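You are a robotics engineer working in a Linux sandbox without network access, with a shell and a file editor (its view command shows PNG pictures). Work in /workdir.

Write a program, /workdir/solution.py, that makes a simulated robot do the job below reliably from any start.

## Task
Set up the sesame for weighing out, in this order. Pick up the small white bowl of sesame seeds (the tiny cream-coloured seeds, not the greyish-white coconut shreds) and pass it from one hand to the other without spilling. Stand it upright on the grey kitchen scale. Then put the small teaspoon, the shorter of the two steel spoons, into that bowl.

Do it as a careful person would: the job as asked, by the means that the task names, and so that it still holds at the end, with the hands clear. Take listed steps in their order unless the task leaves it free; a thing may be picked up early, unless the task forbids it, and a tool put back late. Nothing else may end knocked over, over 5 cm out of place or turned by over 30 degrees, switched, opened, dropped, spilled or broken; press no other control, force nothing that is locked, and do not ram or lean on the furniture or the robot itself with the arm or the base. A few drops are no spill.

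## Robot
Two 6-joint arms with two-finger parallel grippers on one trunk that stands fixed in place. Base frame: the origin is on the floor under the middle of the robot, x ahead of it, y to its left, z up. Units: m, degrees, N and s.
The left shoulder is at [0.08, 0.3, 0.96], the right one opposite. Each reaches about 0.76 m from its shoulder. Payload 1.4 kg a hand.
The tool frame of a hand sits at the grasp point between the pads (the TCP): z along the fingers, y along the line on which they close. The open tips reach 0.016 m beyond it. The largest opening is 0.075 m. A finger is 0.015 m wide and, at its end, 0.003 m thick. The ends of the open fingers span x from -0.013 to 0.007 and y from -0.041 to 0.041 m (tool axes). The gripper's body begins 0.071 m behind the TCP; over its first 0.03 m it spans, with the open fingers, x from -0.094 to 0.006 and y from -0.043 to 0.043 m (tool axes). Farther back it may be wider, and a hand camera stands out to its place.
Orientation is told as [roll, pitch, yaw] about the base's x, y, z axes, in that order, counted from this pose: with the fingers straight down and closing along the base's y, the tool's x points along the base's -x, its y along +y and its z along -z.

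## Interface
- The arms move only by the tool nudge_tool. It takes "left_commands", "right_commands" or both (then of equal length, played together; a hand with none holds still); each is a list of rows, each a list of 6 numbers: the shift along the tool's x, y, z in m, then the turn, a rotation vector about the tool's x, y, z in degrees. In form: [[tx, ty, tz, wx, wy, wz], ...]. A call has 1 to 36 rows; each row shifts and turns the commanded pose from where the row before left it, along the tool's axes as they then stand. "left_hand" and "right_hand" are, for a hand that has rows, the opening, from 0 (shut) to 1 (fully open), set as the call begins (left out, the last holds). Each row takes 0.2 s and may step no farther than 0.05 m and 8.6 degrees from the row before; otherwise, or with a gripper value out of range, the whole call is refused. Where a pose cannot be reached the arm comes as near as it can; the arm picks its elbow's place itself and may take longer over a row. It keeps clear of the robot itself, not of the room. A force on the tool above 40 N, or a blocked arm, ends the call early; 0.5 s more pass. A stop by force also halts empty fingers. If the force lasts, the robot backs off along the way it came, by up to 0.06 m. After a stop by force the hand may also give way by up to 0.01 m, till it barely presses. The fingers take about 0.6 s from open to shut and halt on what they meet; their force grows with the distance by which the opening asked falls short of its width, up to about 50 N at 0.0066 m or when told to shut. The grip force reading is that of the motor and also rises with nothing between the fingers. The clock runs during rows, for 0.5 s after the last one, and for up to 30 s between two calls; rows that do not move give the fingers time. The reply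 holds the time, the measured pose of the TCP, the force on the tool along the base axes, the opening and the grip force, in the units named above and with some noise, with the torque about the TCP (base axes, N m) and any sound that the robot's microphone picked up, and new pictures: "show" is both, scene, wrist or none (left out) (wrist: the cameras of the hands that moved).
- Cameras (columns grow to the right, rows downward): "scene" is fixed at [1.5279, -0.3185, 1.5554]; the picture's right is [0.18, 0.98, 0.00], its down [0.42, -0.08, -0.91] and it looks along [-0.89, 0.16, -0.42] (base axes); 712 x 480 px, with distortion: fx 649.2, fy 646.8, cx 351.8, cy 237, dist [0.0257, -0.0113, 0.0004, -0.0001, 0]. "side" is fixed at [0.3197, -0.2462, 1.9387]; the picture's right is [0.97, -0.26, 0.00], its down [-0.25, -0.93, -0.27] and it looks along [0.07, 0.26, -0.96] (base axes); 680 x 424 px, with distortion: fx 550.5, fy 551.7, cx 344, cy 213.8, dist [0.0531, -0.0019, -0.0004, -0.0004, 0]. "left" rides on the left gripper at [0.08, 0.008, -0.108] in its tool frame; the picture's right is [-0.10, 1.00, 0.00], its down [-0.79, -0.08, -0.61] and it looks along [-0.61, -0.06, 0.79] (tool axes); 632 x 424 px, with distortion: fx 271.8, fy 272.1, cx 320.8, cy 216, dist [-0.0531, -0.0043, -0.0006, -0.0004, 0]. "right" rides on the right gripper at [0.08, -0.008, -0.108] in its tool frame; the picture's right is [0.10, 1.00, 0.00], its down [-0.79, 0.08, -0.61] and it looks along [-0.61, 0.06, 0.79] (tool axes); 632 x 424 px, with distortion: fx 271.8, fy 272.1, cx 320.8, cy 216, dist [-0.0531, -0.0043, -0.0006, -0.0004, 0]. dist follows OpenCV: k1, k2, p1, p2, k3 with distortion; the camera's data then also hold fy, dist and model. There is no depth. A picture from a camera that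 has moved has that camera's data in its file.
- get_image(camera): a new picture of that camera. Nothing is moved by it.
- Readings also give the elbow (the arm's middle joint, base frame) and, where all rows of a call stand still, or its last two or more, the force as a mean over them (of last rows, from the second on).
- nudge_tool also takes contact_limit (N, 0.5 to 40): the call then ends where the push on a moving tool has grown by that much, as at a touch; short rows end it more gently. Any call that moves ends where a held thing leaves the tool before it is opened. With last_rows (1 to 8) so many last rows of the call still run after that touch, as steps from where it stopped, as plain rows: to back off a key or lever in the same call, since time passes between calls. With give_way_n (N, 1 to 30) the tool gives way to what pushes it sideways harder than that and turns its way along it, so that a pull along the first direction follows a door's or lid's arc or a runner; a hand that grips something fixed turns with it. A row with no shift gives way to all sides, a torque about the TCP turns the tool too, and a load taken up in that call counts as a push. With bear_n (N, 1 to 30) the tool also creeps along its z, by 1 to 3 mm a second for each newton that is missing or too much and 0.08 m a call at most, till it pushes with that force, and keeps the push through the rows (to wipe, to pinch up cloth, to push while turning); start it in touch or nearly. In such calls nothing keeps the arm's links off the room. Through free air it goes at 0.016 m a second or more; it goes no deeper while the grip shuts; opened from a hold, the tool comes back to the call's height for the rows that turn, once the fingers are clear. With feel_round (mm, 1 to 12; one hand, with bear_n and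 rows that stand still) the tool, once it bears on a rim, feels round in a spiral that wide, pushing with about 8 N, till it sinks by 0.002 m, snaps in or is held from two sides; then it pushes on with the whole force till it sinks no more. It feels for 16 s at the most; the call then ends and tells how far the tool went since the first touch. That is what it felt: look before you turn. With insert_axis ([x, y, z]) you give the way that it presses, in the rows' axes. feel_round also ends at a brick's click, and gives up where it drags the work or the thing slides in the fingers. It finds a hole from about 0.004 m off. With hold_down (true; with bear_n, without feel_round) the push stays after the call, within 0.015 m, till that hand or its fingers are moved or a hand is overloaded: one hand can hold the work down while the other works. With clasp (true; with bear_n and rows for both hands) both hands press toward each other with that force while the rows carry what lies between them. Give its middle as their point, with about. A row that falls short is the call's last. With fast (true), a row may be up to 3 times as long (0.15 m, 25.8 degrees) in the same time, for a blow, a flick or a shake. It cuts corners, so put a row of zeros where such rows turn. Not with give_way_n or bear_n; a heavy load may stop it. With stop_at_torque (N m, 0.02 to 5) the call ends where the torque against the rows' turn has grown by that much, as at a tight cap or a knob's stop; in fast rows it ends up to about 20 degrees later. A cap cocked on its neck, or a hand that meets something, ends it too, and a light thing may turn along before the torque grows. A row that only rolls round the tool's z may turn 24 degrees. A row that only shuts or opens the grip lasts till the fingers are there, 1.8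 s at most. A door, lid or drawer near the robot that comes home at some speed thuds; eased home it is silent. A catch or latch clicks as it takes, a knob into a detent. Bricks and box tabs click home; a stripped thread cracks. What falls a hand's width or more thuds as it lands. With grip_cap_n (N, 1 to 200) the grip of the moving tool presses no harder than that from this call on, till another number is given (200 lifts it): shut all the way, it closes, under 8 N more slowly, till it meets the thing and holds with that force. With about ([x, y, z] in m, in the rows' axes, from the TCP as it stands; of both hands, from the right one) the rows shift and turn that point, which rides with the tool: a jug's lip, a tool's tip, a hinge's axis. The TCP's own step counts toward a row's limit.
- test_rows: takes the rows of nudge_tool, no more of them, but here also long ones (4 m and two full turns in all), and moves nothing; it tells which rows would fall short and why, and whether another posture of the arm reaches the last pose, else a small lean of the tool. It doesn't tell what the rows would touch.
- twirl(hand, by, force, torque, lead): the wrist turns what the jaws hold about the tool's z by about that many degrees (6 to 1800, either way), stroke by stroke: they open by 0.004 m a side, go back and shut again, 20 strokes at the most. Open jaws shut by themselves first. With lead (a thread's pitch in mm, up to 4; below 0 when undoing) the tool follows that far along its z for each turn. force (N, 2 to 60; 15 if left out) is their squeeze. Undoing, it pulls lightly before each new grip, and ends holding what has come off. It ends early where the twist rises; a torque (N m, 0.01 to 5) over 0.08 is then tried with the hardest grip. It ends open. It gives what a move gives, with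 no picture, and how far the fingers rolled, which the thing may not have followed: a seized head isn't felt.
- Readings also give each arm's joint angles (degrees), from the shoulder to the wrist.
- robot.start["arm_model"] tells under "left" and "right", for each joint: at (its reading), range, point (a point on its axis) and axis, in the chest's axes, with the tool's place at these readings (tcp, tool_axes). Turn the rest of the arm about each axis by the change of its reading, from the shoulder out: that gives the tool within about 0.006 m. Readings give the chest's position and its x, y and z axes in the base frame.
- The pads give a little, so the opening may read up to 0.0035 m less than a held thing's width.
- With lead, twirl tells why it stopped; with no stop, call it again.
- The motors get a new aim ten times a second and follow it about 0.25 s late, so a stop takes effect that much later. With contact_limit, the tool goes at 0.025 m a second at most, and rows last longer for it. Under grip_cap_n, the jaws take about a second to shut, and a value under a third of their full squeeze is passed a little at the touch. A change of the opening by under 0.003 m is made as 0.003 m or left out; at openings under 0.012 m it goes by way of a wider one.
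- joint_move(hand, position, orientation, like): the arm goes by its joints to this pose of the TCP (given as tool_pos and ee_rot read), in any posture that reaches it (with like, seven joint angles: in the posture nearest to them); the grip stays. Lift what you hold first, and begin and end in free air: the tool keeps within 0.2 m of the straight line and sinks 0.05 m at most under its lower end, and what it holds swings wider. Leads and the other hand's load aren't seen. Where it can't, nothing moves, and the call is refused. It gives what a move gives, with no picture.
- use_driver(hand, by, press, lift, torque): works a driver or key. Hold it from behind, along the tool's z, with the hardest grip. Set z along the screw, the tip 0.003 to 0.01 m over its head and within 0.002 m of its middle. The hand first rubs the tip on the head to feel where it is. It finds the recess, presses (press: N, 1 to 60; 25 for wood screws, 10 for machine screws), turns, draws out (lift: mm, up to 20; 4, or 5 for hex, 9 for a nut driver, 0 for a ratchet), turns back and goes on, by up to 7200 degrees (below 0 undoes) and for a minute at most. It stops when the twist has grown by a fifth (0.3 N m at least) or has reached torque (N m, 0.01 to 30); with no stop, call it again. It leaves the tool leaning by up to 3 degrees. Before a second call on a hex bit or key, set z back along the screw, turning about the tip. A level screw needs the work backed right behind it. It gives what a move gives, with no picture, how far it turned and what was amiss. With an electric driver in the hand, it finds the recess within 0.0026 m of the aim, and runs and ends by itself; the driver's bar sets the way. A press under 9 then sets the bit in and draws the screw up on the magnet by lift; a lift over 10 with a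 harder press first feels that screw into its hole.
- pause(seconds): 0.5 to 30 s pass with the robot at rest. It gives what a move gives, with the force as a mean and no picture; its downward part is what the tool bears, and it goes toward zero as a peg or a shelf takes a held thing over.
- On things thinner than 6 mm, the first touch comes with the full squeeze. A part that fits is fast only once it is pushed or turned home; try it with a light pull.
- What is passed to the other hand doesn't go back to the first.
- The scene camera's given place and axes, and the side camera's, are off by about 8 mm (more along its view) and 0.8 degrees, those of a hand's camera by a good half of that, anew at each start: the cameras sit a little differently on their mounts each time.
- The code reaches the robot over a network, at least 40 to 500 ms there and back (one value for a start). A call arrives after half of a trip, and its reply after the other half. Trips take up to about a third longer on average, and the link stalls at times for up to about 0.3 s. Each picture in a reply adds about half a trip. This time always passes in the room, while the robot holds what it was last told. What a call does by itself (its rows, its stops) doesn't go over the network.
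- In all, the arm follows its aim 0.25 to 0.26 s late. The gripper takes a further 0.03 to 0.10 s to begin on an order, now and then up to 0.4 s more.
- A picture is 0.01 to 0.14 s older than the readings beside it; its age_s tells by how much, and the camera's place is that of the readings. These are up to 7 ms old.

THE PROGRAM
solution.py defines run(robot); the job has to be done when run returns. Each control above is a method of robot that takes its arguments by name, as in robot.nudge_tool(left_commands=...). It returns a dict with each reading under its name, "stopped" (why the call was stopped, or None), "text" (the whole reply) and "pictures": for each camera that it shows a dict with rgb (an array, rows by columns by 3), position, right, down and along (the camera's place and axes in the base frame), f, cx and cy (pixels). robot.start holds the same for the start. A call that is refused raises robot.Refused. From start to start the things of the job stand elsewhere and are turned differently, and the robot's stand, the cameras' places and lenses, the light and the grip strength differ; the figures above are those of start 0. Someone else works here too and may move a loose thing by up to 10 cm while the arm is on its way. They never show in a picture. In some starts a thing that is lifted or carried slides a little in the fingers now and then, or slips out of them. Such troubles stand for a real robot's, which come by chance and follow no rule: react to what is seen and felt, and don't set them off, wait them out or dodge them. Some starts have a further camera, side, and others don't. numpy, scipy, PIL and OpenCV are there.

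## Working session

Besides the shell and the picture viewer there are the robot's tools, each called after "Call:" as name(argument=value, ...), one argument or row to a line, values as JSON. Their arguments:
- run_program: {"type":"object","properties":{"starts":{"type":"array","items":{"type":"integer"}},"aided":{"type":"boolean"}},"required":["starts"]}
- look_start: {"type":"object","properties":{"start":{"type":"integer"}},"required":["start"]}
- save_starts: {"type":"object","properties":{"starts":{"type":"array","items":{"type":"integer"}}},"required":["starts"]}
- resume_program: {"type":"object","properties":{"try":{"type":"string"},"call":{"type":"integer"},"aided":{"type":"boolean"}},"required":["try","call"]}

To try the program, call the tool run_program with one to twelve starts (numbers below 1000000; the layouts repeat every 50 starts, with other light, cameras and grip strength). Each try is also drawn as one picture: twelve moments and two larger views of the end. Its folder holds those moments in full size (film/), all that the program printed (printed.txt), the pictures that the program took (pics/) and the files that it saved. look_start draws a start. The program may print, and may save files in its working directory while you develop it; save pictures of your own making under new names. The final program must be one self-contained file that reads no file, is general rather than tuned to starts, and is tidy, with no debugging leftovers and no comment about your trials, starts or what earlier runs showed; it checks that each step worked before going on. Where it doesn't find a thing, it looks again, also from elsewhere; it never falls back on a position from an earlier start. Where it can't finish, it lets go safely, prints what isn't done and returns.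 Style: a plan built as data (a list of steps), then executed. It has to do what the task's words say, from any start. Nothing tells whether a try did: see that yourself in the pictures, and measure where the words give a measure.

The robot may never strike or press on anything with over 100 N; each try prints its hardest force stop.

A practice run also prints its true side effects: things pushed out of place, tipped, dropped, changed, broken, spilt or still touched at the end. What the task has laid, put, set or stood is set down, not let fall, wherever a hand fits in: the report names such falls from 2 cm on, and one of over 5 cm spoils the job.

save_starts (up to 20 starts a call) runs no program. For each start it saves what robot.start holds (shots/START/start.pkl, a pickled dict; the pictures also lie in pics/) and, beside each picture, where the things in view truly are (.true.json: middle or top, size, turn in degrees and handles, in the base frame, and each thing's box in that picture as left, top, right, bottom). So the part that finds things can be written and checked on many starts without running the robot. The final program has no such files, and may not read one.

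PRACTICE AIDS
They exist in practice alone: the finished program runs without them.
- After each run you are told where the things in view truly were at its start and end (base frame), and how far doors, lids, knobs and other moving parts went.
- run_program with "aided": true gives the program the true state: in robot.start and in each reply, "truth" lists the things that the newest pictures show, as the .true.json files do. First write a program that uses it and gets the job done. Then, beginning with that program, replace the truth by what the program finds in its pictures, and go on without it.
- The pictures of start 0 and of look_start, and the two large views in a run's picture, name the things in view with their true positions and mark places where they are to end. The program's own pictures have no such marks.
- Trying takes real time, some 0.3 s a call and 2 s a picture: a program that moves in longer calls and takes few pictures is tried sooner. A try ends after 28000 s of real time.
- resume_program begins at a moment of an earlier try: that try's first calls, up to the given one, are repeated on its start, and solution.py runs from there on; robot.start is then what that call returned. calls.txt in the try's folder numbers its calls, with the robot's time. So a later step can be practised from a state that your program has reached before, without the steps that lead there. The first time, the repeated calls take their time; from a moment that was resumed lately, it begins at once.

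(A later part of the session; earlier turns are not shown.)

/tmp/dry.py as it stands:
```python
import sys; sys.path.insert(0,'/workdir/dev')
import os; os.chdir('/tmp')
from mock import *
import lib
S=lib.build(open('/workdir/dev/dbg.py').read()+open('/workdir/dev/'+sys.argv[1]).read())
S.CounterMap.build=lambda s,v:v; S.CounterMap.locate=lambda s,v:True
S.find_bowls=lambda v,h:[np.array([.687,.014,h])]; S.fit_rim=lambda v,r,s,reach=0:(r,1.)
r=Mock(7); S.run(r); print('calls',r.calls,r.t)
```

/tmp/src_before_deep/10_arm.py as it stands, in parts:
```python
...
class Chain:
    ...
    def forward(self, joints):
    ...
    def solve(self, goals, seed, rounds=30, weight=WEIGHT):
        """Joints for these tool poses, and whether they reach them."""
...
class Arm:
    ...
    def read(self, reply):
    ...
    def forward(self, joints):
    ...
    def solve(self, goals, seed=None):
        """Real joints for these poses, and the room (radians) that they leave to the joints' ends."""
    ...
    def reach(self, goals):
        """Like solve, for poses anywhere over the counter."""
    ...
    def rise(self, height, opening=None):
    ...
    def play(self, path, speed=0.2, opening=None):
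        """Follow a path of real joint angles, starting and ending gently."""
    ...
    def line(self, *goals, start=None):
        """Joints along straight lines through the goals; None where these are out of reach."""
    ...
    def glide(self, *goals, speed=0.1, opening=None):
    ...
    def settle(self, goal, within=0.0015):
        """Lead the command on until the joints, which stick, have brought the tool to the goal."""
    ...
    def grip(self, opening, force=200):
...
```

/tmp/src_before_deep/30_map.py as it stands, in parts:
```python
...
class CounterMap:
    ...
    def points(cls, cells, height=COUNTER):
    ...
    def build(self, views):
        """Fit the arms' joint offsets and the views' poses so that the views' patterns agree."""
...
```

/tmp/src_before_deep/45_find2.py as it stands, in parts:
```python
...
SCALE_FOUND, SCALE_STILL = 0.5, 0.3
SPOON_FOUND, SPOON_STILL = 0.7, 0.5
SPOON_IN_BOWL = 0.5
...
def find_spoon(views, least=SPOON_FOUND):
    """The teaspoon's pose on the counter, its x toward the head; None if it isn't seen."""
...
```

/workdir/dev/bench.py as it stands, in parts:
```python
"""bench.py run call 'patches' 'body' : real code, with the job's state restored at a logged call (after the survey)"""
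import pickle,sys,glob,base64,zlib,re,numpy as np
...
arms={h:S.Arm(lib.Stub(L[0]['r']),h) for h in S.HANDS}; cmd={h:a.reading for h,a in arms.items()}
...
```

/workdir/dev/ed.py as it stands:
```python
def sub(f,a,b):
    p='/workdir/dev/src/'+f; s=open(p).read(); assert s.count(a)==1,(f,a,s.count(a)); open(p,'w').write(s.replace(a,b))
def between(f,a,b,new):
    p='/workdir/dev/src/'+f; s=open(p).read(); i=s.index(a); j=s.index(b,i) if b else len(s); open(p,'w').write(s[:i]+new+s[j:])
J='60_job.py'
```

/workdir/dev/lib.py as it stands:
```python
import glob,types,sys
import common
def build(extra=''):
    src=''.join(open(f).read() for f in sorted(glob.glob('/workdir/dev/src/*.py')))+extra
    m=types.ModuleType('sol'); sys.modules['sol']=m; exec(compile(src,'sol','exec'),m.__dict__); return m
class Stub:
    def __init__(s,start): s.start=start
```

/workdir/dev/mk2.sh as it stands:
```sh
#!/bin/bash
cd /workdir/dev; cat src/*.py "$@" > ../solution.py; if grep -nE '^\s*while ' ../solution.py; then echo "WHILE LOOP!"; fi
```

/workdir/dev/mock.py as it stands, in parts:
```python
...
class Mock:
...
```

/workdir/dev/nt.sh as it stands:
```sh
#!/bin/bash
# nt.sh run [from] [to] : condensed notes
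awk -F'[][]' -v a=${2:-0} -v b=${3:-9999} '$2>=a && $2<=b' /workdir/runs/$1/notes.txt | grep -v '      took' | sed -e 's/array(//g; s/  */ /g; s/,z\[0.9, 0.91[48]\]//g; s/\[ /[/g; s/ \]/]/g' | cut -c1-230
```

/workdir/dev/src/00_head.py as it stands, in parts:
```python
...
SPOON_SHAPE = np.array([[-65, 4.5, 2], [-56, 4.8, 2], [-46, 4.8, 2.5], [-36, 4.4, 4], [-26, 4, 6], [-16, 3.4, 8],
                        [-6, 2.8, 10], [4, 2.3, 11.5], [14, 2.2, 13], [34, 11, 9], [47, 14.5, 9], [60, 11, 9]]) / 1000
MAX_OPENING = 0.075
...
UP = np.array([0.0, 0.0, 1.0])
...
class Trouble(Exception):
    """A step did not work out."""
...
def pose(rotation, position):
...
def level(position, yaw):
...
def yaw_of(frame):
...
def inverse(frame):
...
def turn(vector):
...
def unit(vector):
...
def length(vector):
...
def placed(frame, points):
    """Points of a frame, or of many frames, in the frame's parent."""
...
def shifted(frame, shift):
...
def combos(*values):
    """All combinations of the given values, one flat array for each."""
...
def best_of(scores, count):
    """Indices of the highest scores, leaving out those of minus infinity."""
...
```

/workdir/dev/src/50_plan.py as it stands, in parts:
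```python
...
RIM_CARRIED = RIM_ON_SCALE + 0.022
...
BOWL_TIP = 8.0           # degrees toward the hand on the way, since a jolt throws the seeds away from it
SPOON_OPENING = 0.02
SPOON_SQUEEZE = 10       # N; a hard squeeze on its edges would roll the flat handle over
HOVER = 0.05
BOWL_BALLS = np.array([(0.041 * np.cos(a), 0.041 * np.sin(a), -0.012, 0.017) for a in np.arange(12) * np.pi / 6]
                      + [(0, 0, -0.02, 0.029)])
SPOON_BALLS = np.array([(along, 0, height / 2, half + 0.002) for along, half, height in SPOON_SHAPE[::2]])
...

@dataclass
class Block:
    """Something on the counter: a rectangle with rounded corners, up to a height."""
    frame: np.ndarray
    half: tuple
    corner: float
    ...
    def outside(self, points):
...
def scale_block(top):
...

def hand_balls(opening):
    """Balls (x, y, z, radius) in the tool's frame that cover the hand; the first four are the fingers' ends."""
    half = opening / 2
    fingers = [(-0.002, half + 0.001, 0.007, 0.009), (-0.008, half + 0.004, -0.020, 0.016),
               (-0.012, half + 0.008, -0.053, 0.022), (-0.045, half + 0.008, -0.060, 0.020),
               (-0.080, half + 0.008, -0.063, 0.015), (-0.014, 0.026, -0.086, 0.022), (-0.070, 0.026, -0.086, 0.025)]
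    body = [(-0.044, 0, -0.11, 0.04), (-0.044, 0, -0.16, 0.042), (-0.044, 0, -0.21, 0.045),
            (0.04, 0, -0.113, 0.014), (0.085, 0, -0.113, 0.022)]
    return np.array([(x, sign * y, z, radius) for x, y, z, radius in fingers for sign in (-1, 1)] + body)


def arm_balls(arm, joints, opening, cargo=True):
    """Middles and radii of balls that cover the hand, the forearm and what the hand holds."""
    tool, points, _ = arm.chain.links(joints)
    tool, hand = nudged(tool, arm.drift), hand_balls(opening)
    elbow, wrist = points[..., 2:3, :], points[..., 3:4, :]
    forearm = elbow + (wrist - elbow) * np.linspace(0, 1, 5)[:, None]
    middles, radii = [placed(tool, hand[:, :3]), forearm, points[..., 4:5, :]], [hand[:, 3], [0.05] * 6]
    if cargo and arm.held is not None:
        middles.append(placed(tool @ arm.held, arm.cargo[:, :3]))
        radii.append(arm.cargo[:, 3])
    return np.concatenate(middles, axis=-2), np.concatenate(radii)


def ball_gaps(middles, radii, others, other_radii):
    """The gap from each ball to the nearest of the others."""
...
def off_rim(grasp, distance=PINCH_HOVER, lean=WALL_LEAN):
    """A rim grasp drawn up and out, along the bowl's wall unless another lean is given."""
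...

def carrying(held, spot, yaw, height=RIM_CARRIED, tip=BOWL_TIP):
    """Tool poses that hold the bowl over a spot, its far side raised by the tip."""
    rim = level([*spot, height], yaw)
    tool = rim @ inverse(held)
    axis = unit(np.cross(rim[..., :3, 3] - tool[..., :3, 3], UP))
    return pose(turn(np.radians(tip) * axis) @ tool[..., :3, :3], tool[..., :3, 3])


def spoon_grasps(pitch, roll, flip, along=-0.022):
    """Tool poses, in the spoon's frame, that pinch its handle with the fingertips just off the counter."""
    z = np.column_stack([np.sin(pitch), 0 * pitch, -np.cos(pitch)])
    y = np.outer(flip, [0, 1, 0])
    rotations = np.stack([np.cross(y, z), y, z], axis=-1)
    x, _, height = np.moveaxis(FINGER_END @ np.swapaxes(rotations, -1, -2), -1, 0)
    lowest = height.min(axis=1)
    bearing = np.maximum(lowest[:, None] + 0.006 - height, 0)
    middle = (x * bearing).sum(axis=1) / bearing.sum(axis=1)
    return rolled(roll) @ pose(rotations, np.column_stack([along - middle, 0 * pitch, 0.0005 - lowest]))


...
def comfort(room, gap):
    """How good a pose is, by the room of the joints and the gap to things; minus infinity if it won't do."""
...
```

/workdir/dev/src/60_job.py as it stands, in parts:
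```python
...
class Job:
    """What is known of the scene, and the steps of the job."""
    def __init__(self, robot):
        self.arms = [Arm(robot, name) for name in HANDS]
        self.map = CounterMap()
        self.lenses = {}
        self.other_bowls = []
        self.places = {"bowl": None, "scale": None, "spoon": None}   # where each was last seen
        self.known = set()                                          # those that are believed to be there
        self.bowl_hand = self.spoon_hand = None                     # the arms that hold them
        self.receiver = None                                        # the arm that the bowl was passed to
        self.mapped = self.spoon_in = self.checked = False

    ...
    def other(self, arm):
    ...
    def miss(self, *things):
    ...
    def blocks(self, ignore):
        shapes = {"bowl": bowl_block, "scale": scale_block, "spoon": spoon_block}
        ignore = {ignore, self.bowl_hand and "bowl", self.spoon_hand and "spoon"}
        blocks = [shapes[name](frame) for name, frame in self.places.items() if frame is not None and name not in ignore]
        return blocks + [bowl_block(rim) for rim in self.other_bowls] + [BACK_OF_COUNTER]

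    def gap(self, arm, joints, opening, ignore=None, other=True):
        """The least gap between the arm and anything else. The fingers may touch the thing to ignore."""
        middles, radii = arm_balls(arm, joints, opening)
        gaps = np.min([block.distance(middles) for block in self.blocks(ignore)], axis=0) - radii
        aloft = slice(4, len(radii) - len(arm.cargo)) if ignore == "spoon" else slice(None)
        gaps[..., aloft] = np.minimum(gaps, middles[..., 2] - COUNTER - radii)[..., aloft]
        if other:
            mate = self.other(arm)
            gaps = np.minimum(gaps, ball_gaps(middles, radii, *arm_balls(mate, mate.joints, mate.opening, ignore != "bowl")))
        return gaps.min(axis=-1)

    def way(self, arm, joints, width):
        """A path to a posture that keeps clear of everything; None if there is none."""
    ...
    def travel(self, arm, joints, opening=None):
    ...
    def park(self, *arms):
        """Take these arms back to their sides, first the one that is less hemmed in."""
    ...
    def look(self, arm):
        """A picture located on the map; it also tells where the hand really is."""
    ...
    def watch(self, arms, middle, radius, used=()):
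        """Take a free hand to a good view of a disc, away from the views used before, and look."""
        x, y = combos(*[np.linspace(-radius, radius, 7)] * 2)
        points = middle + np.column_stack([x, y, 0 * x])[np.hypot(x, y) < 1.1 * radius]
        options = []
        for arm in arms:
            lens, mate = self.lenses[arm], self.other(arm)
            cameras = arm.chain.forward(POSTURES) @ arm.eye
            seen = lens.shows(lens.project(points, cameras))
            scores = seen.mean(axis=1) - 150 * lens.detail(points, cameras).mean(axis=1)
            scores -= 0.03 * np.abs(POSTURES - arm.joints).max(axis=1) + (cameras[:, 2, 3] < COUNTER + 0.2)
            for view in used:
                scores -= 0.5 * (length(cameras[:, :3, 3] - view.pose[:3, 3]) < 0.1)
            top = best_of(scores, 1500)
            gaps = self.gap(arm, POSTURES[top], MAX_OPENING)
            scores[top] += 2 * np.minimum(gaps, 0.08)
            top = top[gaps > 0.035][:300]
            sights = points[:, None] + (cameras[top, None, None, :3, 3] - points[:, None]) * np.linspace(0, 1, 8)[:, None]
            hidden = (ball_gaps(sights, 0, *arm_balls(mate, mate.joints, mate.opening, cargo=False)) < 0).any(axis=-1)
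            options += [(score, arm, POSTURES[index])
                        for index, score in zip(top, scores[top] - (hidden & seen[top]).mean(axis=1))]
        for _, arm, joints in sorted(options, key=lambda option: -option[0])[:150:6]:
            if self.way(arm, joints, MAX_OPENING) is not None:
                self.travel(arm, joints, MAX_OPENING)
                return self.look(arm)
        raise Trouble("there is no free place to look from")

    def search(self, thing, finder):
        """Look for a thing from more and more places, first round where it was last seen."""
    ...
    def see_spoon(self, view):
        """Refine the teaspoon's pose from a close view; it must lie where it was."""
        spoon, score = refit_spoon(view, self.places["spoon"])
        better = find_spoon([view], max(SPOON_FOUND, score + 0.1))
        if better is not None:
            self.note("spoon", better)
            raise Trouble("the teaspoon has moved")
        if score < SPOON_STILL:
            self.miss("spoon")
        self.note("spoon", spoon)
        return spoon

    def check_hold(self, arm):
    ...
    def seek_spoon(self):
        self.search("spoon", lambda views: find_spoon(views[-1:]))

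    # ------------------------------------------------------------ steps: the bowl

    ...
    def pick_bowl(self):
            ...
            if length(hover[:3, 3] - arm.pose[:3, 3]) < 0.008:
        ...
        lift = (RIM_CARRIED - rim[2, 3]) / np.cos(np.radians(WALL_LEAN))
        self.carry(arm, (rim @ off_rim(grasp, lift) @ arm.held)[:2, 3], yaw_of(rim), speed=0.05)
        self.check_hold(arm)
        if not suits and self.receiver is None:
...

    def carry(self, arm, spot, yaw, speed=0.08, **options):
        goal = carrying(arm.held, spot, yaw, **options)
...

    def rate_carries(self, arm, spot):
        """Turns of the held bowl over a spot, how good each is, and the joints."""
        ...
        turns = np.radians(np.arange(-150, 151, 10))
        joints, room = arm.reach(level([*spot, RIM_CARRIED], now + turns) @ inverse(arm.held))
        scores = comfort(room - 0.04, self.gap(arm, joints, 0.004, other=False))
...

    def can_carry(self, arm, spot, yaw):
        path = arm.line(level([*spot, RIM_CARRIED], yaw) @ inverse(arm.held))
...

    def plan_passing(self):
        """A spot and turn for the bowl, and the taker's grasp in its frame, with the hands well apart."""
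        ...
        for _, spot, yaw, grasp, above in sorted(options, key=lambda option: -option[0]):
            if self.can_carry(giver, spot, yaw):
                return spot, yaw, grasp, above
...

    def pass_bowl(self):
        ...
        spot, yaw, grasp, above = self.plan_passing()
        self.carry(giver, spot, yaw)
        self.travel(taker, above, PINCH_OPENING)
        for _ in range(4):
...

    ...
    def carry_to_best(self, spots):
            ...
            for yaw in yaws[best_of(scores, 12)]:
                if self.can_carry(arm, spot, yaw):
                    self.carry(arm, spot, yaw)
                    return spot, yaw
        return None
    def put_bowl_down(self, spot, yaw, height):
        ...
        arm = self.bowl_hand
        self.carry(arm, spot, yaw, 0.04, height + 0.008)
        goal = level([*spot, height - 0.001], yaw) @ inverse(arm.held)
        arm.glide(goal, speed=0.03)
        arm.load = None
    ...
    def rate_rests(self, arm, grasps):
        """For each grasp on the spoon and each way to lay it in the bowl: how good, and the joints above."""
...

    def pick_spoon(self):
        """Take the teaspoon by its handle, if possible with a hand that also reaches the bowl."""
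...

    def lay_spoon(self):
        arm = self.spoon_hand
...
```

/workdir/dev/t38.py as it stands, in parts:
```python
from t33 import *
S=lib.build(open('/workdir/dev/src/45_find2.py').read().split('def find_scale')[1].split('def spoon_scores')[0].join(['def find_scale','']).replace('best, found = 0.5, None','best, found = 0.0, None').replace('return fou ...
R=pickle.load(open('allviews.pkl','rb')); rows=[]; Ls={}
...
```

View /workdir/view/a.png

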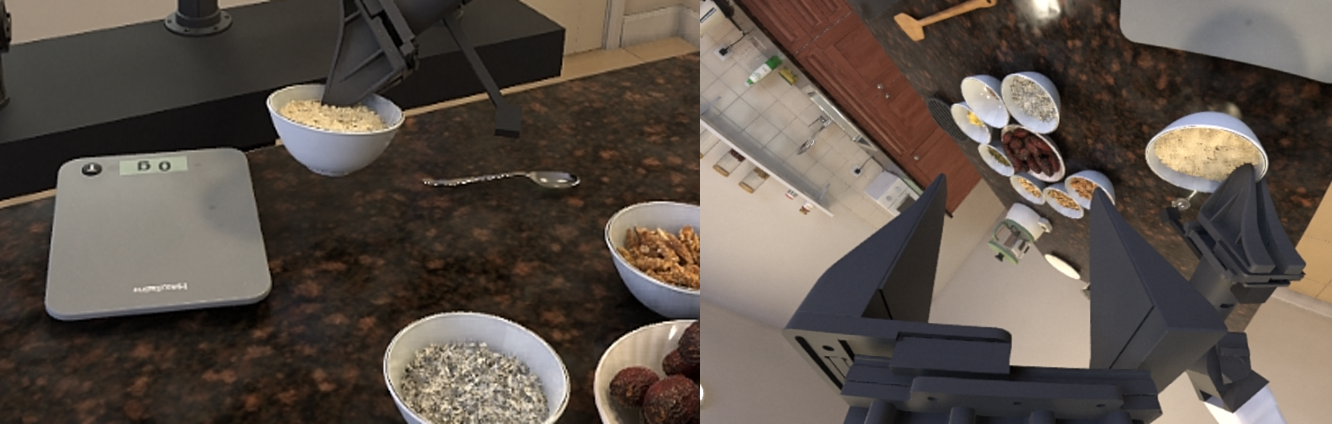

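```bash
cd /workdir/dev && cp -r src /tmp/src_1225 && python - <<'EOF'
from ed import *
P='50_plan.py'
between(P,'def carrying(','def spoon_grasps(','''def carrying(held, spot, yaw, height=RIM_CARRIED, tip=0.0):
    """Tool poses that hold the bowl over a spot, with its side ahead of the fingers raised by the tip (degrees)."""
    rim = level([*spot, height], yaw)
    tool = rim @ inverse(held)
    ahead = rim[..., :3, 3] - tool[..., :3, 3] + 0.06 * tool[..., :3, 2]
    return pose(turn(np.radians(tip) * unit(np.cross(ahead, UP))) @ tool[..., :3, :3], tool[..., :3, 3])


''')
sub(P,'def spoon_grasps(pitch, roll, flip, along=-0.022):','def spoon_grasps(pitch, roll, flip, along, aside):')
sub(P,'np.column_stack([along - middle, 0 * pitch, 0.0005 - lowest])','np.column_stack([along - middle, aside, 0.0005 - lowest])')
between(P,'def hand_balls(','def arm_balls(','''def hand_balls(opening):
    """Balls (x, y, z, radius) in the tool's frame that cover the hand, the fingers' ends first."""
    finger = np.array(FINGER_END_BALLS + [(-12, 8, -53, 22), (-45, 8, -60, 20), (-80, 8, -63, 15)]) / 1000
    side = np.vstack([finger + [0, opening / 2, 0, 0], [(-0.014, 0.026, -0.086, 0.022), (-0.07, 0.026, -0.086, 0.025)]])
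    body = [(-0.044, 0, -0.11, 0.04), (-0.044, 0, -0.16, 0.042), (-0.044, 0, -0.21, 0.045),
            (0.04, 0, -0.113, 0.014), (0.085, 0, -0.113, 0.022)]
    return np.vstack([np.stack([side, side * [1, -1, 1, 1]], axis=1).reshape(-1, 4), body])


''')
sub(P,'\n\n\n@dataclass\nclass Block','\nFINGER_END_BALLS = [(4, 0, 11, 5), (-6, 0, 8, 5), (3, 1, -2, 5), (-12, 1, -3, 6), (-8, 3, -24, 16)]  # mm\n\n\n@dataclass\nclass Block')
sub(J,'aloft = slice(4, len','aloft = slice(2 * len(FINGER_END_BALLS), len')

# carrying
sub(J,'''        self.carry(arm, (rim @ off_rim(grasp, lift) @ arm.held)[:2, 3], yaw_of(rim), speed=0.05)
''','''        self.carry(arm, self.tipped(arm, ((rim @ off_rim(grasp, lift) @ arm.held)[:2, 3], yaw_of(rim))), speed=0.05)
''')
between(J,'    def carry(self','    def rate_carries(','''    def tipped(self, arm, *stops):
        """Joints that take the bowl to each spot and turn, tipped toward the hand as far as the arm can."""
        paths = (arm.line(*(carrying(arm.held, *stop, tip=share * BOWL_TIP) for stop in stops)) for share in (1, 0.5, 0))
        return next((path for path in paths if path is not None), None)

    def carry_way(self, arm, spot, yaw):
        """Joints that take the bowl from where it is to a spot; None if there is no free way."""
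        rim = arm.pose @ arm.held
        path = self.tipped(arm, (rim[:2, 3], yaw_of(rim)), (spot, yaw))
        if path is None:
            return None
        gaps = self.gap(arm, path, 0.004)
        return path if gaps.min() > min(0.005, gaps[0] - 0.004) else None

    def carry(self, arm, path, speed=0.08):
        if path is None:
            raise Trouble(f"the {arm.name} arm cannot take the bowl there")
        arm.play(path, speed)
        arm.settle(arm.forward(path[-1]), 0.003)

    def hold_level(self, arm, spot, yaw, height=RIM_CARRIED):
        self.carry(arm, arm.line(carrying(arm.held, spot, yaw, height)), speed=0.04)

''')
sub(J,'arm.reach(level([*spot, RIM_CARRIED], now + turns) @ inverse(arm.held))','arm.reach(carrying(arm.held, spot, now + turns))')
between(J,'    def can_carry(','    def plan_passing(','')
sub(J,'if self.can_carry(giver, spot, yaw):','if self.carry_way(giver, spot, yaw) is not None:')
sub(J,'''        self.carry(giver, spot, yaw)
        self.travel(taker''','''        self.carry(giver, self.carry_way(giver, spot, yaw))
        self.hold_level(giver, spot, yaw)
        self.travel(taker''')
sub(J,'''                self.carry(giver, spot, yaw)
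''','''                self.hold_level(giver, spot, yaw)
''')
sub(J,'''                if self.can_carry(arm, spot, yaw):
                    self.carry(arm, spot, yaw)
''','''                path = self.carry_way(arm, spot, yaw)
                if path is not None:
                    self.carry(arm, path)
''')
sub(J,'''        self.carry(arm, spot, yaw, 0.04, height + 0.008)
        goal = level([*spot, height - 0.001], yaw) @ inverse(arm.held)
''','''        self.hold_level(arm, spot, yaw, height + 0.008)
        goal = carrying(arm.held, spot, yaw, height - 0.001)
''')
# spoon
sub('45_find2.py','SPOON_FOUND, SPOON_STILL = 0.7, 0.5','SPOON_FOUND, SPOON_STILL = 0.7, 0.45')
sub(J,'''        if score < SPOON_STILL:
''','''        if score < SPOON_STILL and not self.spoon_sought:  # glare can spoil a close view; a search outweighs it
''')
sub(J,'self.mapped = self.spoon_in = self.checked = False','self.mapped = self.spoon_sought = self.spoon_in = self.checked = False')
sub(J,'''find_spoon(views[-1:]))
''','''find_spoon(views[-1:]))
        self.spoon_sought = True
''')
between(J,'    def pick_spoon(','    def lay_spoon(','''    def plan_spoon_grasp(self, alongs, asides, opening):
        """The best hand, grasp and joints above it, if possible for a hand that also reaches the bowl; else None."""
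        spoon = self.places["spoon"]
        pitch, roll, flip, along, aside = combos(np.radians(np.arange(-40, 41, 10)), np.radians(np.arange(-24, 25, 12)),
                                                 [-1, 1], alongs, asides)
        grasps = spoon_grasps(pitch, roll, flip, along, aside)
        hovers = shifted(grasps, HOVER * UP + np.outer(flip < 0, [0.04, 0, 0]))
        options = []
        for arm in self.arms:
            joints, room = arm.reach(spoon @ grasps)
            above, room_above = arm.solve(spoon @ hovers, joints)
            room = np.min([room, room_above, arm.solve(spoon @ shifted(grasps, 0.025 * UP), joints)[1]], axis=0)
            scores = comfort(room, self.gap(arm, joints, opening, "spoon", other=False))
            scores -= 0.15 * np.abs(pitch - 0.2 * flip) + 38 * np.abs(roll) ** 3 + 3 * np.abs(aside)
            good = best_of(scores, 40)
            if len(good):
                scores[good] += np.maximum(self.rate_rests(arm, grasps[good])[1].max(axis=1), -2)
                options += [(scores[i], arm, grasps[i], above[i], aside[i]) for i in good[best_of(scores[good], 1)]]
        return max(options, key=lambda option: option[0])[1:] if options else None

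    def pick_spoon(self):
        """Take the teaspoon by its handle; where it lies hemmed in, at another place and with the fingers closer."""
        for alongs, asides, opening in SPOON_PINCHES:
            plan = self.plan_spoon_grasp(alongs, asides, opening)
            if plan is not None:
                break
        else:
            raise Trouble("the teaspoon is out of reach")
        arm, grasp, above, aside = plan
        self.park(self.other(arm))
        self.travel(arm, above, MAX_OPENING)
        spoon = self.see_spoon(self.look(arm))
        arm.glide(shifted(spoon @ grasp, 0.02 * UP), opening=opening)
        self.look(arm)
        arm.glide(shifted(spoon @ grasp, 0.012 * UP), spoon @ grasp, speed=0.04)
        arm.settle(spoon @ grasp)
        arm.grip(0.0, SPOON_SQUEEZE)
        if not arm.gripping:
            self.miss("spoon")
        arm.held, arm.cargo, self.spoon_hand = inverse(shifted(grasp, [0, -aside, 0])), SPOON_BALLS, arm
        arm.rise(HOVER)
        self.check_hold(arm)

''')
sub(P,'SPOON_OPENING = 0.02\n','''SPOON_OPENING = 0.02
# Places along the teaspoon, shifts across it and the opening: with room round it, and without.
SPOON_PINCHES = [([-0.022], [0.0], SPOON_OPENING), ([-0.04, -0.022, -0.008, 0.006], [-0.003, 0.0, 0.003], 0.015)]
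''')
EOF
grep -n "def spoon_grasps" -A14 src/50_plan.py; dev=1; ./nt.sh 025_start75 76 110; cat mock.py
```

```text
108:def spoon_grasps(pitch, roll, flip, along, aside):
109-    """Tool poses, in the spoon's frame, that pinch its handle with the fingertips just off the counter."""
110-    z = np.column_stack([np.sin(pitch), 0 * pitch, -np.cos(pitch)])
111-    y = np.outer(flip, [0, 1, 0])
112-    rotations = np.stack([np.cross(y, z), y, z], axis=-1)
113-    x, _, height = np.moveaxis(FINGER_END @ np.swapaxes(rotations, -1, -2), -1, 0)
114-    lowest = height.min(axis=1)
115-    bearing = np.maximum(lowest[:, None] + 0.006 - height, 0)
116-    middle = (x * bearing).sum(axis=1) / bearing.sum(axis=1)
117-    return rolled(roll) @ pose(rotations, np.column_stack([along - middle, aside, 0.0005 - lowest]))
118-
119-
120-def rolled(roll):
121-    """Turns about the line of the spoon's handle."""
122-    handle = pose(np.eye(3), [0, 0, 0.005])
[77] grip 0.028 r p=[0.4348 -0.1861 0.9435] q=[5 11 108 32 61 5] F=[1.3, -0.2, 1.0] o=0.0276
[78] glide r p=[0.4393 -0.1987 0.9952] q=[3 10 97 44 59 2] F=[-1.2, 1.7, -1.9] o=0.0276 err=[-0.5 -0.7 -0.5] [-0.3 0.6 -0.2]
[80] look left True drift [-0.6 1. -3.3] [0.5 -0.1 -0.1] bowl=[0.43, -0.144, 0.943],y-125.0,t0,z[0.918, 0.967] scale=[0.43, -0.143, 0.909],y89.0,t0 teaspoon=[0.458, 0.018, 0.907],y156.0,t0
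[80] see_bowl True 0.99 [0.4223 -0.1411 0.9665] tilt [0. 0.]
[80] ===== pick up the teaspoon t 224.7
[81] travel r p=[0.369 -0.3818 1.1135] q=[-15 0 75 76 90 0] F=[0.4, 1.3, -2.4] o=0.0276
[82] travel l p=[0.4323 0.0283 0.9676] q=[37 24 80 47 96 12] F=[2.7, -4.2, 1.0] o=0.0744
[84] look left True drift [1.2 -1.3 -1.3] [0.2 0. -0.3] bowl=[0.43, -0.144, 0.943],y-125.0,t0,z[0.918, 0.967] scale=[0.43, -0.143, 0.909],y89.0,t0 teaspoon=[0.458, 0.018, 0.907],y156.0,t0
[84] note spoon ([0.4492, 0.0213, 0.9]), 156)
[84] see_spoon 0.98
[85] glide l p=[0.4679 0.0132 0.937] q=[36 33 74 44 96 11] F=[-5.0, 2.3, -1.4] o=0.0196 err=[0.2 -0.2 0.1] [-0. -0.1 0.2]
[87] look left True drift [1.2 -1. -1.1] [0.3 0. -0.2] bowl=[0.43, -0.144, 0.943],y-125.0,t0,z[0.918, 0.967] scale=[0.43, -0.143, 0.909],y89.0,t0 teaspoon=[0.458, 0.018, 0.907],y156.0,t0
[88] glide l p=[0.4665 0.013 0.9171] q=[36 33 78 39 96 11] F=[-6.4, 6.1, -0.3] o=0.02 err=[1.6 -0. -0.] [-0. -0. 0.2]
[89] settle l p=[0.468 0.0134 0.9175] q=[36 34 77 40 96 11] F=[-4.7, 3.6, -1.0] o=0.0196 err=[0.1 -0.4 -0.4] [-0.1 -0.2 0.]
[90] grip 0.0 l p=[0.4697 0.0125 0.918] q=[36 34 77 40 96 11] F=[0.0, -0.4, 1.6] o=0.0068
[92] ===== put the teaspoon into the bowl t 255.6
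[93] STOPPED stopped in row 9 (left hand): the held thing left the tool; the commanded pose is now the measured one
[93] travel TROUBLE the left arm was stopped: stopped in row 9 (left hand): the held thing left the tool; the commanded pose is now the measured one
[93] RAISED Trouble('the left arm was stopped: stopped in row 9 (left hand): the held thing left the tool; the commanded pose is now the measured one') 
[96] grip 0.02 l p=[0.4818 -0.071 1.0182] q=[44 39 51 47 104 13] F=[1.8, -1.8, 1.4] o=0.02
[97] grip 0.0276 r p=[0.3689 -0.3819 1.1153] q=[-15 0 75 76 90 0] F=[-0.6, -0.1, -0.9] o=0.0276
[97] ===== find the teaspoon t 266.5
[98] travel l p=[0.3693 0.3829 1.1124] q=[-15 0 76 75 90 0] F=[2.4, -0.5, 2.8] o=0.02
[100] travel r p=[0.319 0.0064 1.2252] q=[68 4 66 69 124 -99] F=[0.4, -1.2, -2.1] o=0.0752
[102] look right True drift [-2.3 1.6 -3.] [-0.7 -0.3 0.2] bowl=[0.43, -0.144, 0.943],y-125.0,t0,z[0.918, 0.967] scale=[0.43, -0.143, 0.909],y89.0,t0 teaspoon=[0.503, -0.045, 0.907],y160.0,t13,z[0.897, 0.918]
[102] note spoon ([0.4963, -0.0421, 0.9]), 162)
[102] ===== pick up the teaspoon t 284.4
[102] RAISED Trouble('the teaspoon is out of reach') 
[105] grip 0.02 l p=[0.3685 0.3831 1.1122] q=[-15 0 76 75 90 0] F=[1.9, -0.2, 1.6] o=0.02
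[105] ===== pick up the teaspoon t 290.9
[105] RAISED Trouble('the teaspoon is out of reach') 
[108] grip 0.02 l p=[0.3684 0.3831 1.1122] q=[-15 0 76 75 90 0] F=[2.6, 0.4, 1.4] o=0.02
[108] ===== pick up the teaspoon t 296.4
[108] RAISED Trouble('the teaspoon is out of reach') 
import sys,time,importlib.util,os
sys.path.insert(0,'/workdir/dev')
from common import *; from kin import *
class Mock:
    class Refused(Exception): pass
    def __init__(s,n):
        s.start,T=load(n); s.start['truth']=list(T.values()); s.K={h:Kin(s.start,h) for h in('left','right')}
        s.T={h:read_pose(s.start,h) for h in s.K}; s.q={h:s.K[h].q0.copy() for h in s.K}; s.o={h:.075 for h in s.K}; s.t=0; s.calls=0
    def reply(s):
        r=dict(s.start); r['time_s']=round(s.t,1); s.calls+=1
        for h in s.K:
            T=s.K[h].fk(s.q[h]); r[h+'_tool_pos']=list(T[:3,3]); r[h+'_ee_rot']=list(Rot.from_matrix(T[:3,:3]@DOWN).as_euler('xyz',degrees=True))
            q=np.zeros(7); q[J]=np.degrees(s.q[h]); r[h+'_joint angles']=list(q); r[h+'_opening']=s.o[h]
        return r
    def nudge_tool(s,**a):
        for h in s.K:
            rows=a.get(h+'_commands')
            if rows is None: continue
            assert 1<=len(rows)<=36
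            if h+'_hand' in a: s.o[h]=max(.003,a[h+'_hand']*.075)
            for x in rows:
                assert np.linalg.norm(x[:3])<=.05 and np.linalg.norm(x[3:])<=8.6,x
                s.T[h]=s.T[h]@pose(rotv(np.radians(x[3:])),x[:3]); s.q[h],e=s.K[h].ik(s.T[h],s.q[h])
                if e>2e-3: print('MOCK: short',h,round(e,4),np.round(np.degrees(s.q[h])))
            n=len(rows)
        s.t+=.2*n+.5
        return s.reply()
    def get_image(s,camera):
        return s.reply()
    def pause(s,seconds): return s.reply()
if __name__=='__main__':
    os.chdir('/tmp')
    sp=importlib.util.spec_from_file_location('sol','/workdir/solution.py'); m=importlib.util.module_from_spec(sp); sp.loader.exec_module(m)
    t=time.time(); r=Mock(int(sys.argv[1])); m.run(r); print('mock done',r.calls,'calls',round(time.time()-t,1),'s')
```

```bash
cd /workdir/dev && python - <<'EOF'
from ed import *
P='50_plan.py'
between(P,'# Places along the teaspoon, shifts','SPOON_SQUEEZE','''# For a teaspoon with room round it, then for one without: places along it, shifts across it, and the
# fingers' opening to look through and to come down with.
SPOON_PINCHES = [([-0.022], [0.0], MAX_OPENING, SPOON_OPENING),
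                 ([-0.04, -0.022, -0.008, 0.006], [-0.003, 0.0, 0.003], 0.045, 0.015)]
''')
sub(J,'def plan_spoon_grasp(self, alongs, asides, opening):','def plan_spoon_grasp(self, alongs, asides, wide, opening):')
sub(J,'''            scores = comfort(room, self.gap(arm, joints, opening, "spoon", other=False))
            scores -= 0.15''','''            gaps = [self.gap(arm, *at, "spoon", other=False) for at in ((joints, opening), (above, wide))]
            scores = comfort(room, np.minimum(*gaps))
            scores -= 0.15''')
sub(J,'''        for alongs, asides, opening in SPOON_PINCHES:
            plan = self.plan_spoon_grasp(alongs, asides, opening)''','''        for alongs, asides, wide, opening in SPOON_PINCHES:
            plan = self.plan_spoon_grasp(alongs, asides, wide, opening)''')
sub(J,'''        self.travel(arm, above, MAX_OPENING)
        spoon =''','''        self.travel(arm, above, wide)
        spoon =''')
sub(J,'''        if score < SPOON_STILL and not self.spoon_sought:  # glare can spoil a close view; a search outweighs it
''','''        if score < SPOON_STILL and not self.spoon_confirmed:
''')
sub(J,'self.mapped = self.spoon_sought = self.spoon_in = self.checked = False','''self.spoon_confirmed = False                                # a search overruled a close view with glare
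        self.mapped = self.spoon_in = self.checked = False''')
sub(J,'''        self.search("spoon", lambda views: find_spoon(views[-1:]))
        self.spoon_sought = True
''','''        last = self.places["spoon"]
        self.search("spoon", lambda views: find_spoon(views[-1:]))
        self.spoon_confirmed = last is not None and length(last[:3, 3] - self.places["spoon"][:3, 3]) < 0.015
''')
s=open('bench.py').read()
s=s.replace("pl={}","        if e['r'].get('stopped') and h+'_commands' in e['args']: arms[h].read(e['r']); cmd[h]=arms[h].reading\npl={}")
open('bench.py','w').write(s)
EOF
cat > t42.py <<'EOF'
import sys; sys.path.insert(0,'/workdir/dev')
from mock import *; import lib
np.set_printoptions(precision=3,suppress=True,linewidth=190)
S=lib.build(); j=S.Job(Mock(25))
def setup(scale,yaw):
    j.places['scale']=S.level([*scale,.918],np.radians(yaw)); j.places['bowl']=S.level([*scale,.9665],0.)
j.other_bowls=[S.level([.687,.179,.9485],0.),S.level([.74,-.037,.9485],0.)]
setup((.4223,-.141),89)
def plan(sp):
    j.places['spoon']=sp
    for k,p in enumerate(S.SPOON_PINCHES):
        r=j.plan_spoon_grasp(*p)
        if r: return k,r
    return None,None
t=time.time(); k,r=plan(S.level([.4963,-.0421,.9],np.radians(162))); print(k,r and (r[0].name,r[1],np.degrees(r[2]),r[3]),time.time()-t)
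rng=np.random.default_rng(0); out=[]
blk=S.scale_block(j.places['scale'])
for n in range(4000):
    sp=S.level([rng.uniform(.38,.62),rng.uniform(-.1,.05),.9],rng.uniform(0,6.28))
    pts=S.placed(sp,np.c_[S.SPOON_SHAPE[:,0],0*S.SPOON_SHAPE[:,:2]]); g=(blk.outside(pts)-S.SPOON_SHAPE[:,1]).min()
    if 0<g<.012:
        k,r=plan(sp); out.append(k)
        if k is None: print('none',sp[:2,3],round(np.degrees(S.yaw_of(sp))),round(g,4))
    if len(out)>=50: break
print({k:out.count(k) for k in set(out)})
EOF
OMP_NUM_THREADS=1 timeout 500 python t42.py
```

```text
1 ('right', array([[ 0.866,  0.   , -0.5  ,  0.007],
       [ 0.   , -1.   ,  0.   , -0.003],
       [-0.5  ,  0.   , -0.866,  0.017],
       [ 0.   ,  0.   ,  0.   ,  1.   ]]), array([ 39.621,  37.797,  57.988,  67.021, 114.973,  53.792]), np.float64(-0.003)) 1.4602396488189697
none [ 0.593 -0.066] 45 0.0097
none [ 0.608 -0.095] 24 0.0114
none [ 0.586 -0.031] 45 0.0024
none [ 0.599 -0.01 ] 35 0.0115
{0: 38, 1: 8, None: 4}
```

```bash
cd /workdir/dev && export OMP_NUM_THREADS=1; (timeout 400 python dry.py 0 2 9 22 30 31 > /tmp/d1.txt 2>&1 &) ; timeout 400 python dry.py 34 35 36 37 38 13 > /tmp/d2.txt 2>&1; sleep 6; cut -c1-330 /tmp/d1.txt /tmp/d2.txt; python bench.py 025_start75 97 '' 'job.other_bowls=[level([.687,.182,.9485],0.),level([.737,-.034,.9485],0.)]; job.places["bowl"]=level([0.4223,-0.1411,0.9665],0.); job.receiver=job.arms[1]; job.known.discard("spoon")
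for f in (job.seek_spoon,job.pick_spoon,job.lay_spoon,job.finish):
    try: f(); print(f.__name__,[a.opening for a in job.arms],job.spoon_hand and job.spoon_hand.held.round(3).tolist())
    except Trouble as t: print("TROUBLE",f.__name__,t); job.recover(); break
    if f.__name__=="pick_spoon": show("picked"); job.spoon_hand.snap()'; grep -n "^\s*while " ../solution.py; python -c "import ast;ast.parse(open('../solution.py').read())"
```

```text
0 101 185 10 Done |  ['l[ 21  48  52  54  76 -98]', 'r[23 33 69 53 72 31]', 'l[ 16  24  93  36  79 -19]']
2 116 221 12 Done |  ['r[ 20  56  41  47  73 -67]', 'l[28 25 91 36 87 66]', 'r[23 33 69 53 72 31]', 'r[ 26  49  55  40  67 -47]']
9 126 226 11 Could not put the teaspoon into the bowl: the bowl is out of this hand's reach. | Done |  ['l[ 38  55  40  56  91 -69]', 'r[16 28 76 53 69 24]', 'l[ 19  39  68  45  78 -21]', 'r[ 40  39  67  50 109  36]']
22 103 192 9 Done |  ['l[ 27  58  43  29  75 -48]', 'r[21 38 62 50 62  6]', 'l[ 21  42  62  55  79 -59]']
30 102 186 10 Done |  ['l[20 48 54 50 95 81]', 'r[23 33 69 53 72 31]', 'l[ 19   9 111  41  67 -47]']
31 103 194 9 Done |  ['l[ 18  55  42  49  77 -69]', 'r[ 8 26 78 55 66 16]', 'l[ 16  22  92  47  82 -23]']
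34 101 173 10 Done |  ['l[ 20  56  42  42 108  62]', 'r[30 40 58 55 75 37]', 'l[ 7 41 63 63 99 83]']
35 100 189 10 Done |  ['l[ 26  58  43  31  71 -52]', 'r[21 39 61 51 62  6]', 'l[ 19  35  74  50  68 -44]']
36 103 194 10 Done |  ['l[ 20  57  41  44  69 -66]', 'r[26 43 60 29 68 17]', 'l[ 25  16  99  58  82 -51]']
37 101 180 10 Done |  ['l[ 27  55  40  58  81 -88]', 'r[30 40 58 55 75 37]', 'l[24 23 90 58 95 29]']
38 102 188 10 Done |  ['l[ 31  51  47  53  85 -80]', 'r[16 28 76 53 69 24]', 'l[ 26  35  74  56  64 -59]']
13 102 187 10 Done |  ['l[ 17  56  39  53 109  78]', 'r[30 40 58 55 75 37]', 'l[ 15  20  95  48  80 -29]']
```

Call:
resume_program(
  try="025_start75",
  call=97,
  aided=true,
)

```text
start 75: the program ran to its end; ended at 386 s after 41 calls; force stops 0; side effects: none; picture: runs/028_start75/film.png
truly, at the start (base frame, m): sesame bowl middle [0.687, 0.064, 0.925], turned -90.0 degrees; kitchen scale middle [0.43, -0.143, 0.909], turned 89.0 degrees; teaspoon middle [0.458, 0.018, 0.907], turned 156.0 degrees; kitchen scale tare button middle [0.517, -0.089, 0.919], slid to -0.0 (shut 0.0, open 0.002); walnut piece middle [0.654, 0.186, 0.93], turned -79.0 degrees; right island unit drawer middle [0.602, -0.5, 0.779], slid to 0.0 (shut 0.0, open 0.475); walnut piece middle [0.674, 0.204, 0.929], turned -87.0 degrees; walnut half middle [0.664, 0.169, 0.93], turned -99.0 degrees; walnut piece middle [0.682, 0.219, 0.932], turned -64.0 degrees; walnut half middle [0.677, 0.183, 0.933], turned -91.0 degrees; walnut piece middle [0.672, 0.149, 0.927], turned -66.0 degrees; walnut piece middle [0.692, 0.216, 0.925], turned -88.0 degrees; walnut piece middle [0.693, 0.206, 0.927], turned -65.0 degrees; hob minus key middle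 [0.684, -0.45, 0.906], slid to -0.0 (shut 0.0, open 0.002); walnut bowl middle [0.694, 0.179, 0.925], turned -90.0 degrees; walnut half middle [0.687, 0.16, 0.932], turned -99.0 degrees
truly, at the end (base frame, m): sesame bowl middle [0.43, -0.144, 0.943], turned -125.0 degrees; kitchen scale middle [0.43, -0.143, 0.909], turned 89.0 degrees; teaspoon middle [0.437, -0.181, 0.966], turned 100.0 degrees; hob power key middle [0.684, -0.41, 0.906], slid to -0.0 (shut 0.0, open 0.002); hob minus key middle [0.684, -0.45, 0.906], slid to -0.0 (shut 0.0, open 0.002); kitchen scale tare button middle [0.517, -0.089, 0.919], slid to -0.0 (shut 0.0, open 0.002); walnut piece middle [0.654, 0.186, 0.93], turned -79.0 degrees; hob plus key middle [0.684, -0.49, 0.906], slid to -0.0 (shut 0.0, open 0.002); walnut piece middle [0.674, 0.204, 0.929], turned -87.0 degrees; walnut piece middle [0.682, 0.219, 0.932], turned -64.0 degrees; walnut half middle [0.664, 0.169, 0.93], turned -99.0 degrees; walnut half middle [0.677, 0.183, 0.933], turned -91.0 degrees; walnut piece middle [0.692, 0.216, 0.925], turned -88.0 degrees; walnut piece middle [0.693, 0.206, 0.927], turned -65.0 degrees; hob one zone key middle [0.684, -0.55, 0.906], slid to -0.0 (shut 0.0, open 0.002); walnut piece middle [0.712, 0.215, 0.928], turned -44.0 degrees
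truly, parts that move: kitchen scale tare button slides from 0 (shut) to 2 (open) mm: -0 at the start, -0 to -0 on the way, -0 at the end; right island unit drawer slides from 0 (shut) to 475 (open) mm: 0 at the start, 0 to 0 on the way, 0 at the end; hob minus key slides from 0 (shut) to 2 (open) mm: -0 at the start, -0 to -0 on the way, -0 at the end; hob plus key slides from 0 (shut) to 2 (open) mm: -0 at the start, -0 to -0 on the way, -0 at the end; hob one zone key slides from 0 (shut) to 2 (open) mm: -0 at the start, -0 to -0 on the way, -0 at the end; hob power key slides from 0 (shut) to 2 (open) mm: -0 at the start, -0 to -0 on the way, -0 at the end
seek_spoon [0.0748, 0.0276] None
pick_spoon [0.0056, 0.0276] [[0.766, 0.0, -0.643, 0.003], [-0.0, -1.0, -0.0, -0.0], [-0.643, -0.0, -0.766, 0.019], [0.0, 0.0, 0.0, 1.0]]
picked [0.0056, 0.0276] [([0.43, -0.144, 0.943], 0)]
lay_spoon [0.0224, 0.0752] None
finish [0.0224, 0.0752] None
```

View /workdir/runs/028_start75/film.png

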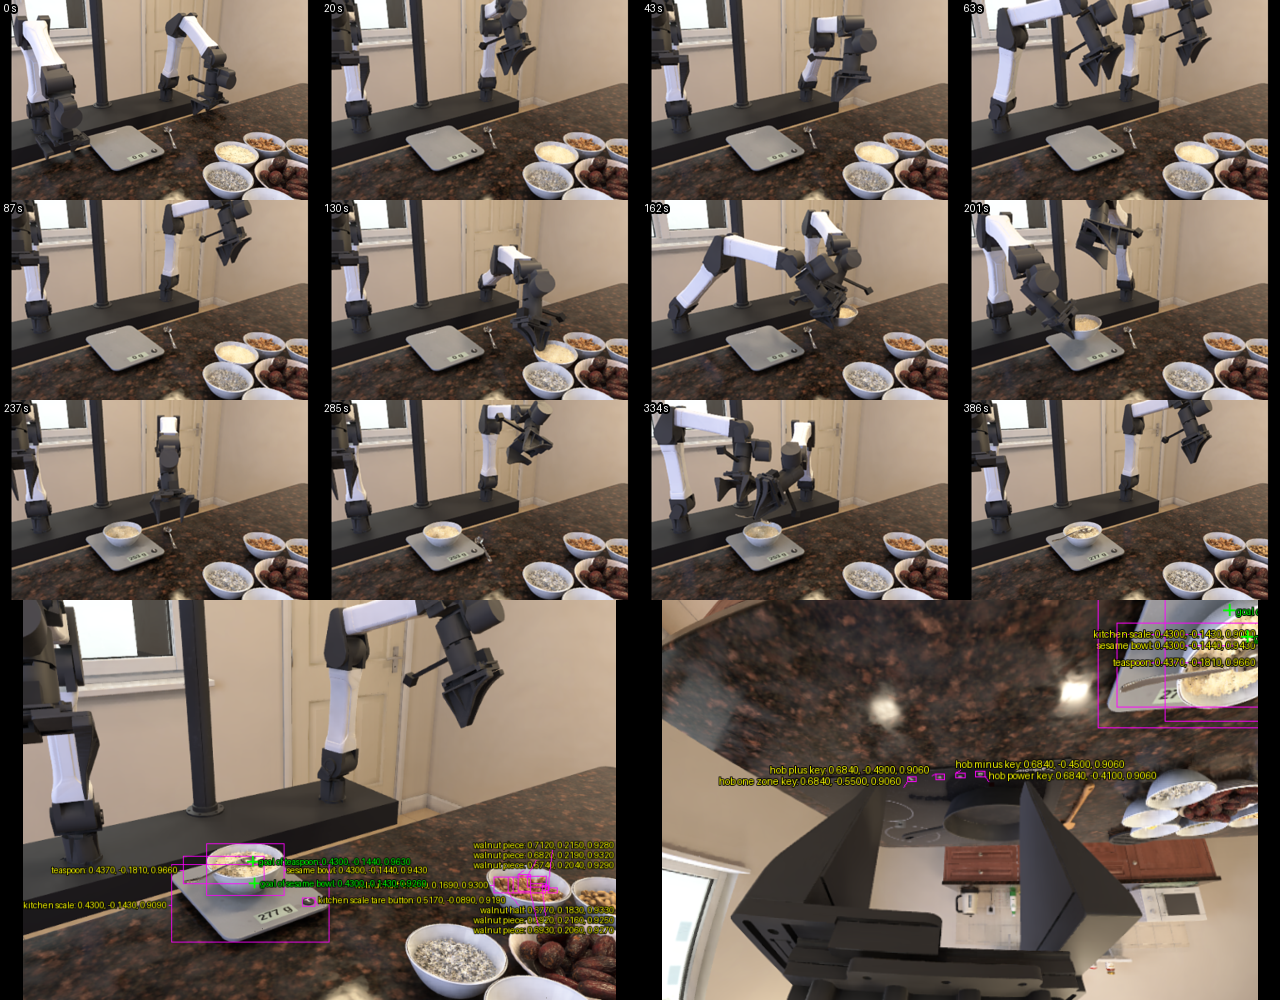

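```bash
cd /workdir; dev/mk2.sh; python -m pyflakes solution.py 2>&1 | head; awk 'length>120{print FILENAME": "FNR": "length}' dev/src/*.py
```

```text
python3.13: No module named pyflakes
dev/src/60_job.py: 46: 121
dev/src/60_job.py: 57: 125
dev/src/60_job.py: 114: 122
dev/src/60_job.py: 298: 121
```

```bash
cd /workdir/dev && python - <<'EOF'
from ed import *
sub(J,'''        blocks = [shapes[name](frame) for name, frame in self.places.items() if frame is not None and name not in ignore]
''','''        blocks = [shapes[name](at) for name, at in self.places.items() if at is not None and name not in ignore]
''')
sub(J,'''            gaps = np.minimum(gaps, ball_gaps(middles, radii, *arm_balls(mate, mate.joints, mate.opening, ignore != "bowl")))
''','''            others = arm_balls(mate, mate.joints, mate.opening, cargo=ignore != "bowl")
            gaps = np.minimum(gaps, ball_gaps(middles, radii, *others))
''')
sub(J,'''            sights = points[:, None] + (cameras[top, None, None, :3, 3] - points[:, None]) * np.linspace(0, 1, 8)[:, None]
''','''            rays = cameras[top, None, None, :3, 3] - points[:, None]
            sights = points[:, None] + rays * np.linspace(0, 1, 8)[:, None]
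''')
sub(J,'''        paths = (arm.line(*(carrying(arm.held, *stop, tip=share * BOWL_TIP) for stop in stops)) for share in (1, 0.5, 0))
''','''        tips = np.linspace(BOWL_TIP, 0, 3)
        paths = (arm.line(*(carrying(arm.held, *stop, tip=tip) for stop in stops)) for tip in tips)
''')
EOF
OMP_NUM_THREADS=1 timeout 100 python dry.py 3 | cut -c1-200; ./mk2.sh dbg.py
```

```text
3 102 185 10 Done |  ['r[ 23  57  42  38  70 -59]', 'l[21 38 62 50 62  6]', 'l[ 15  33  76  57  63 -64]']
```

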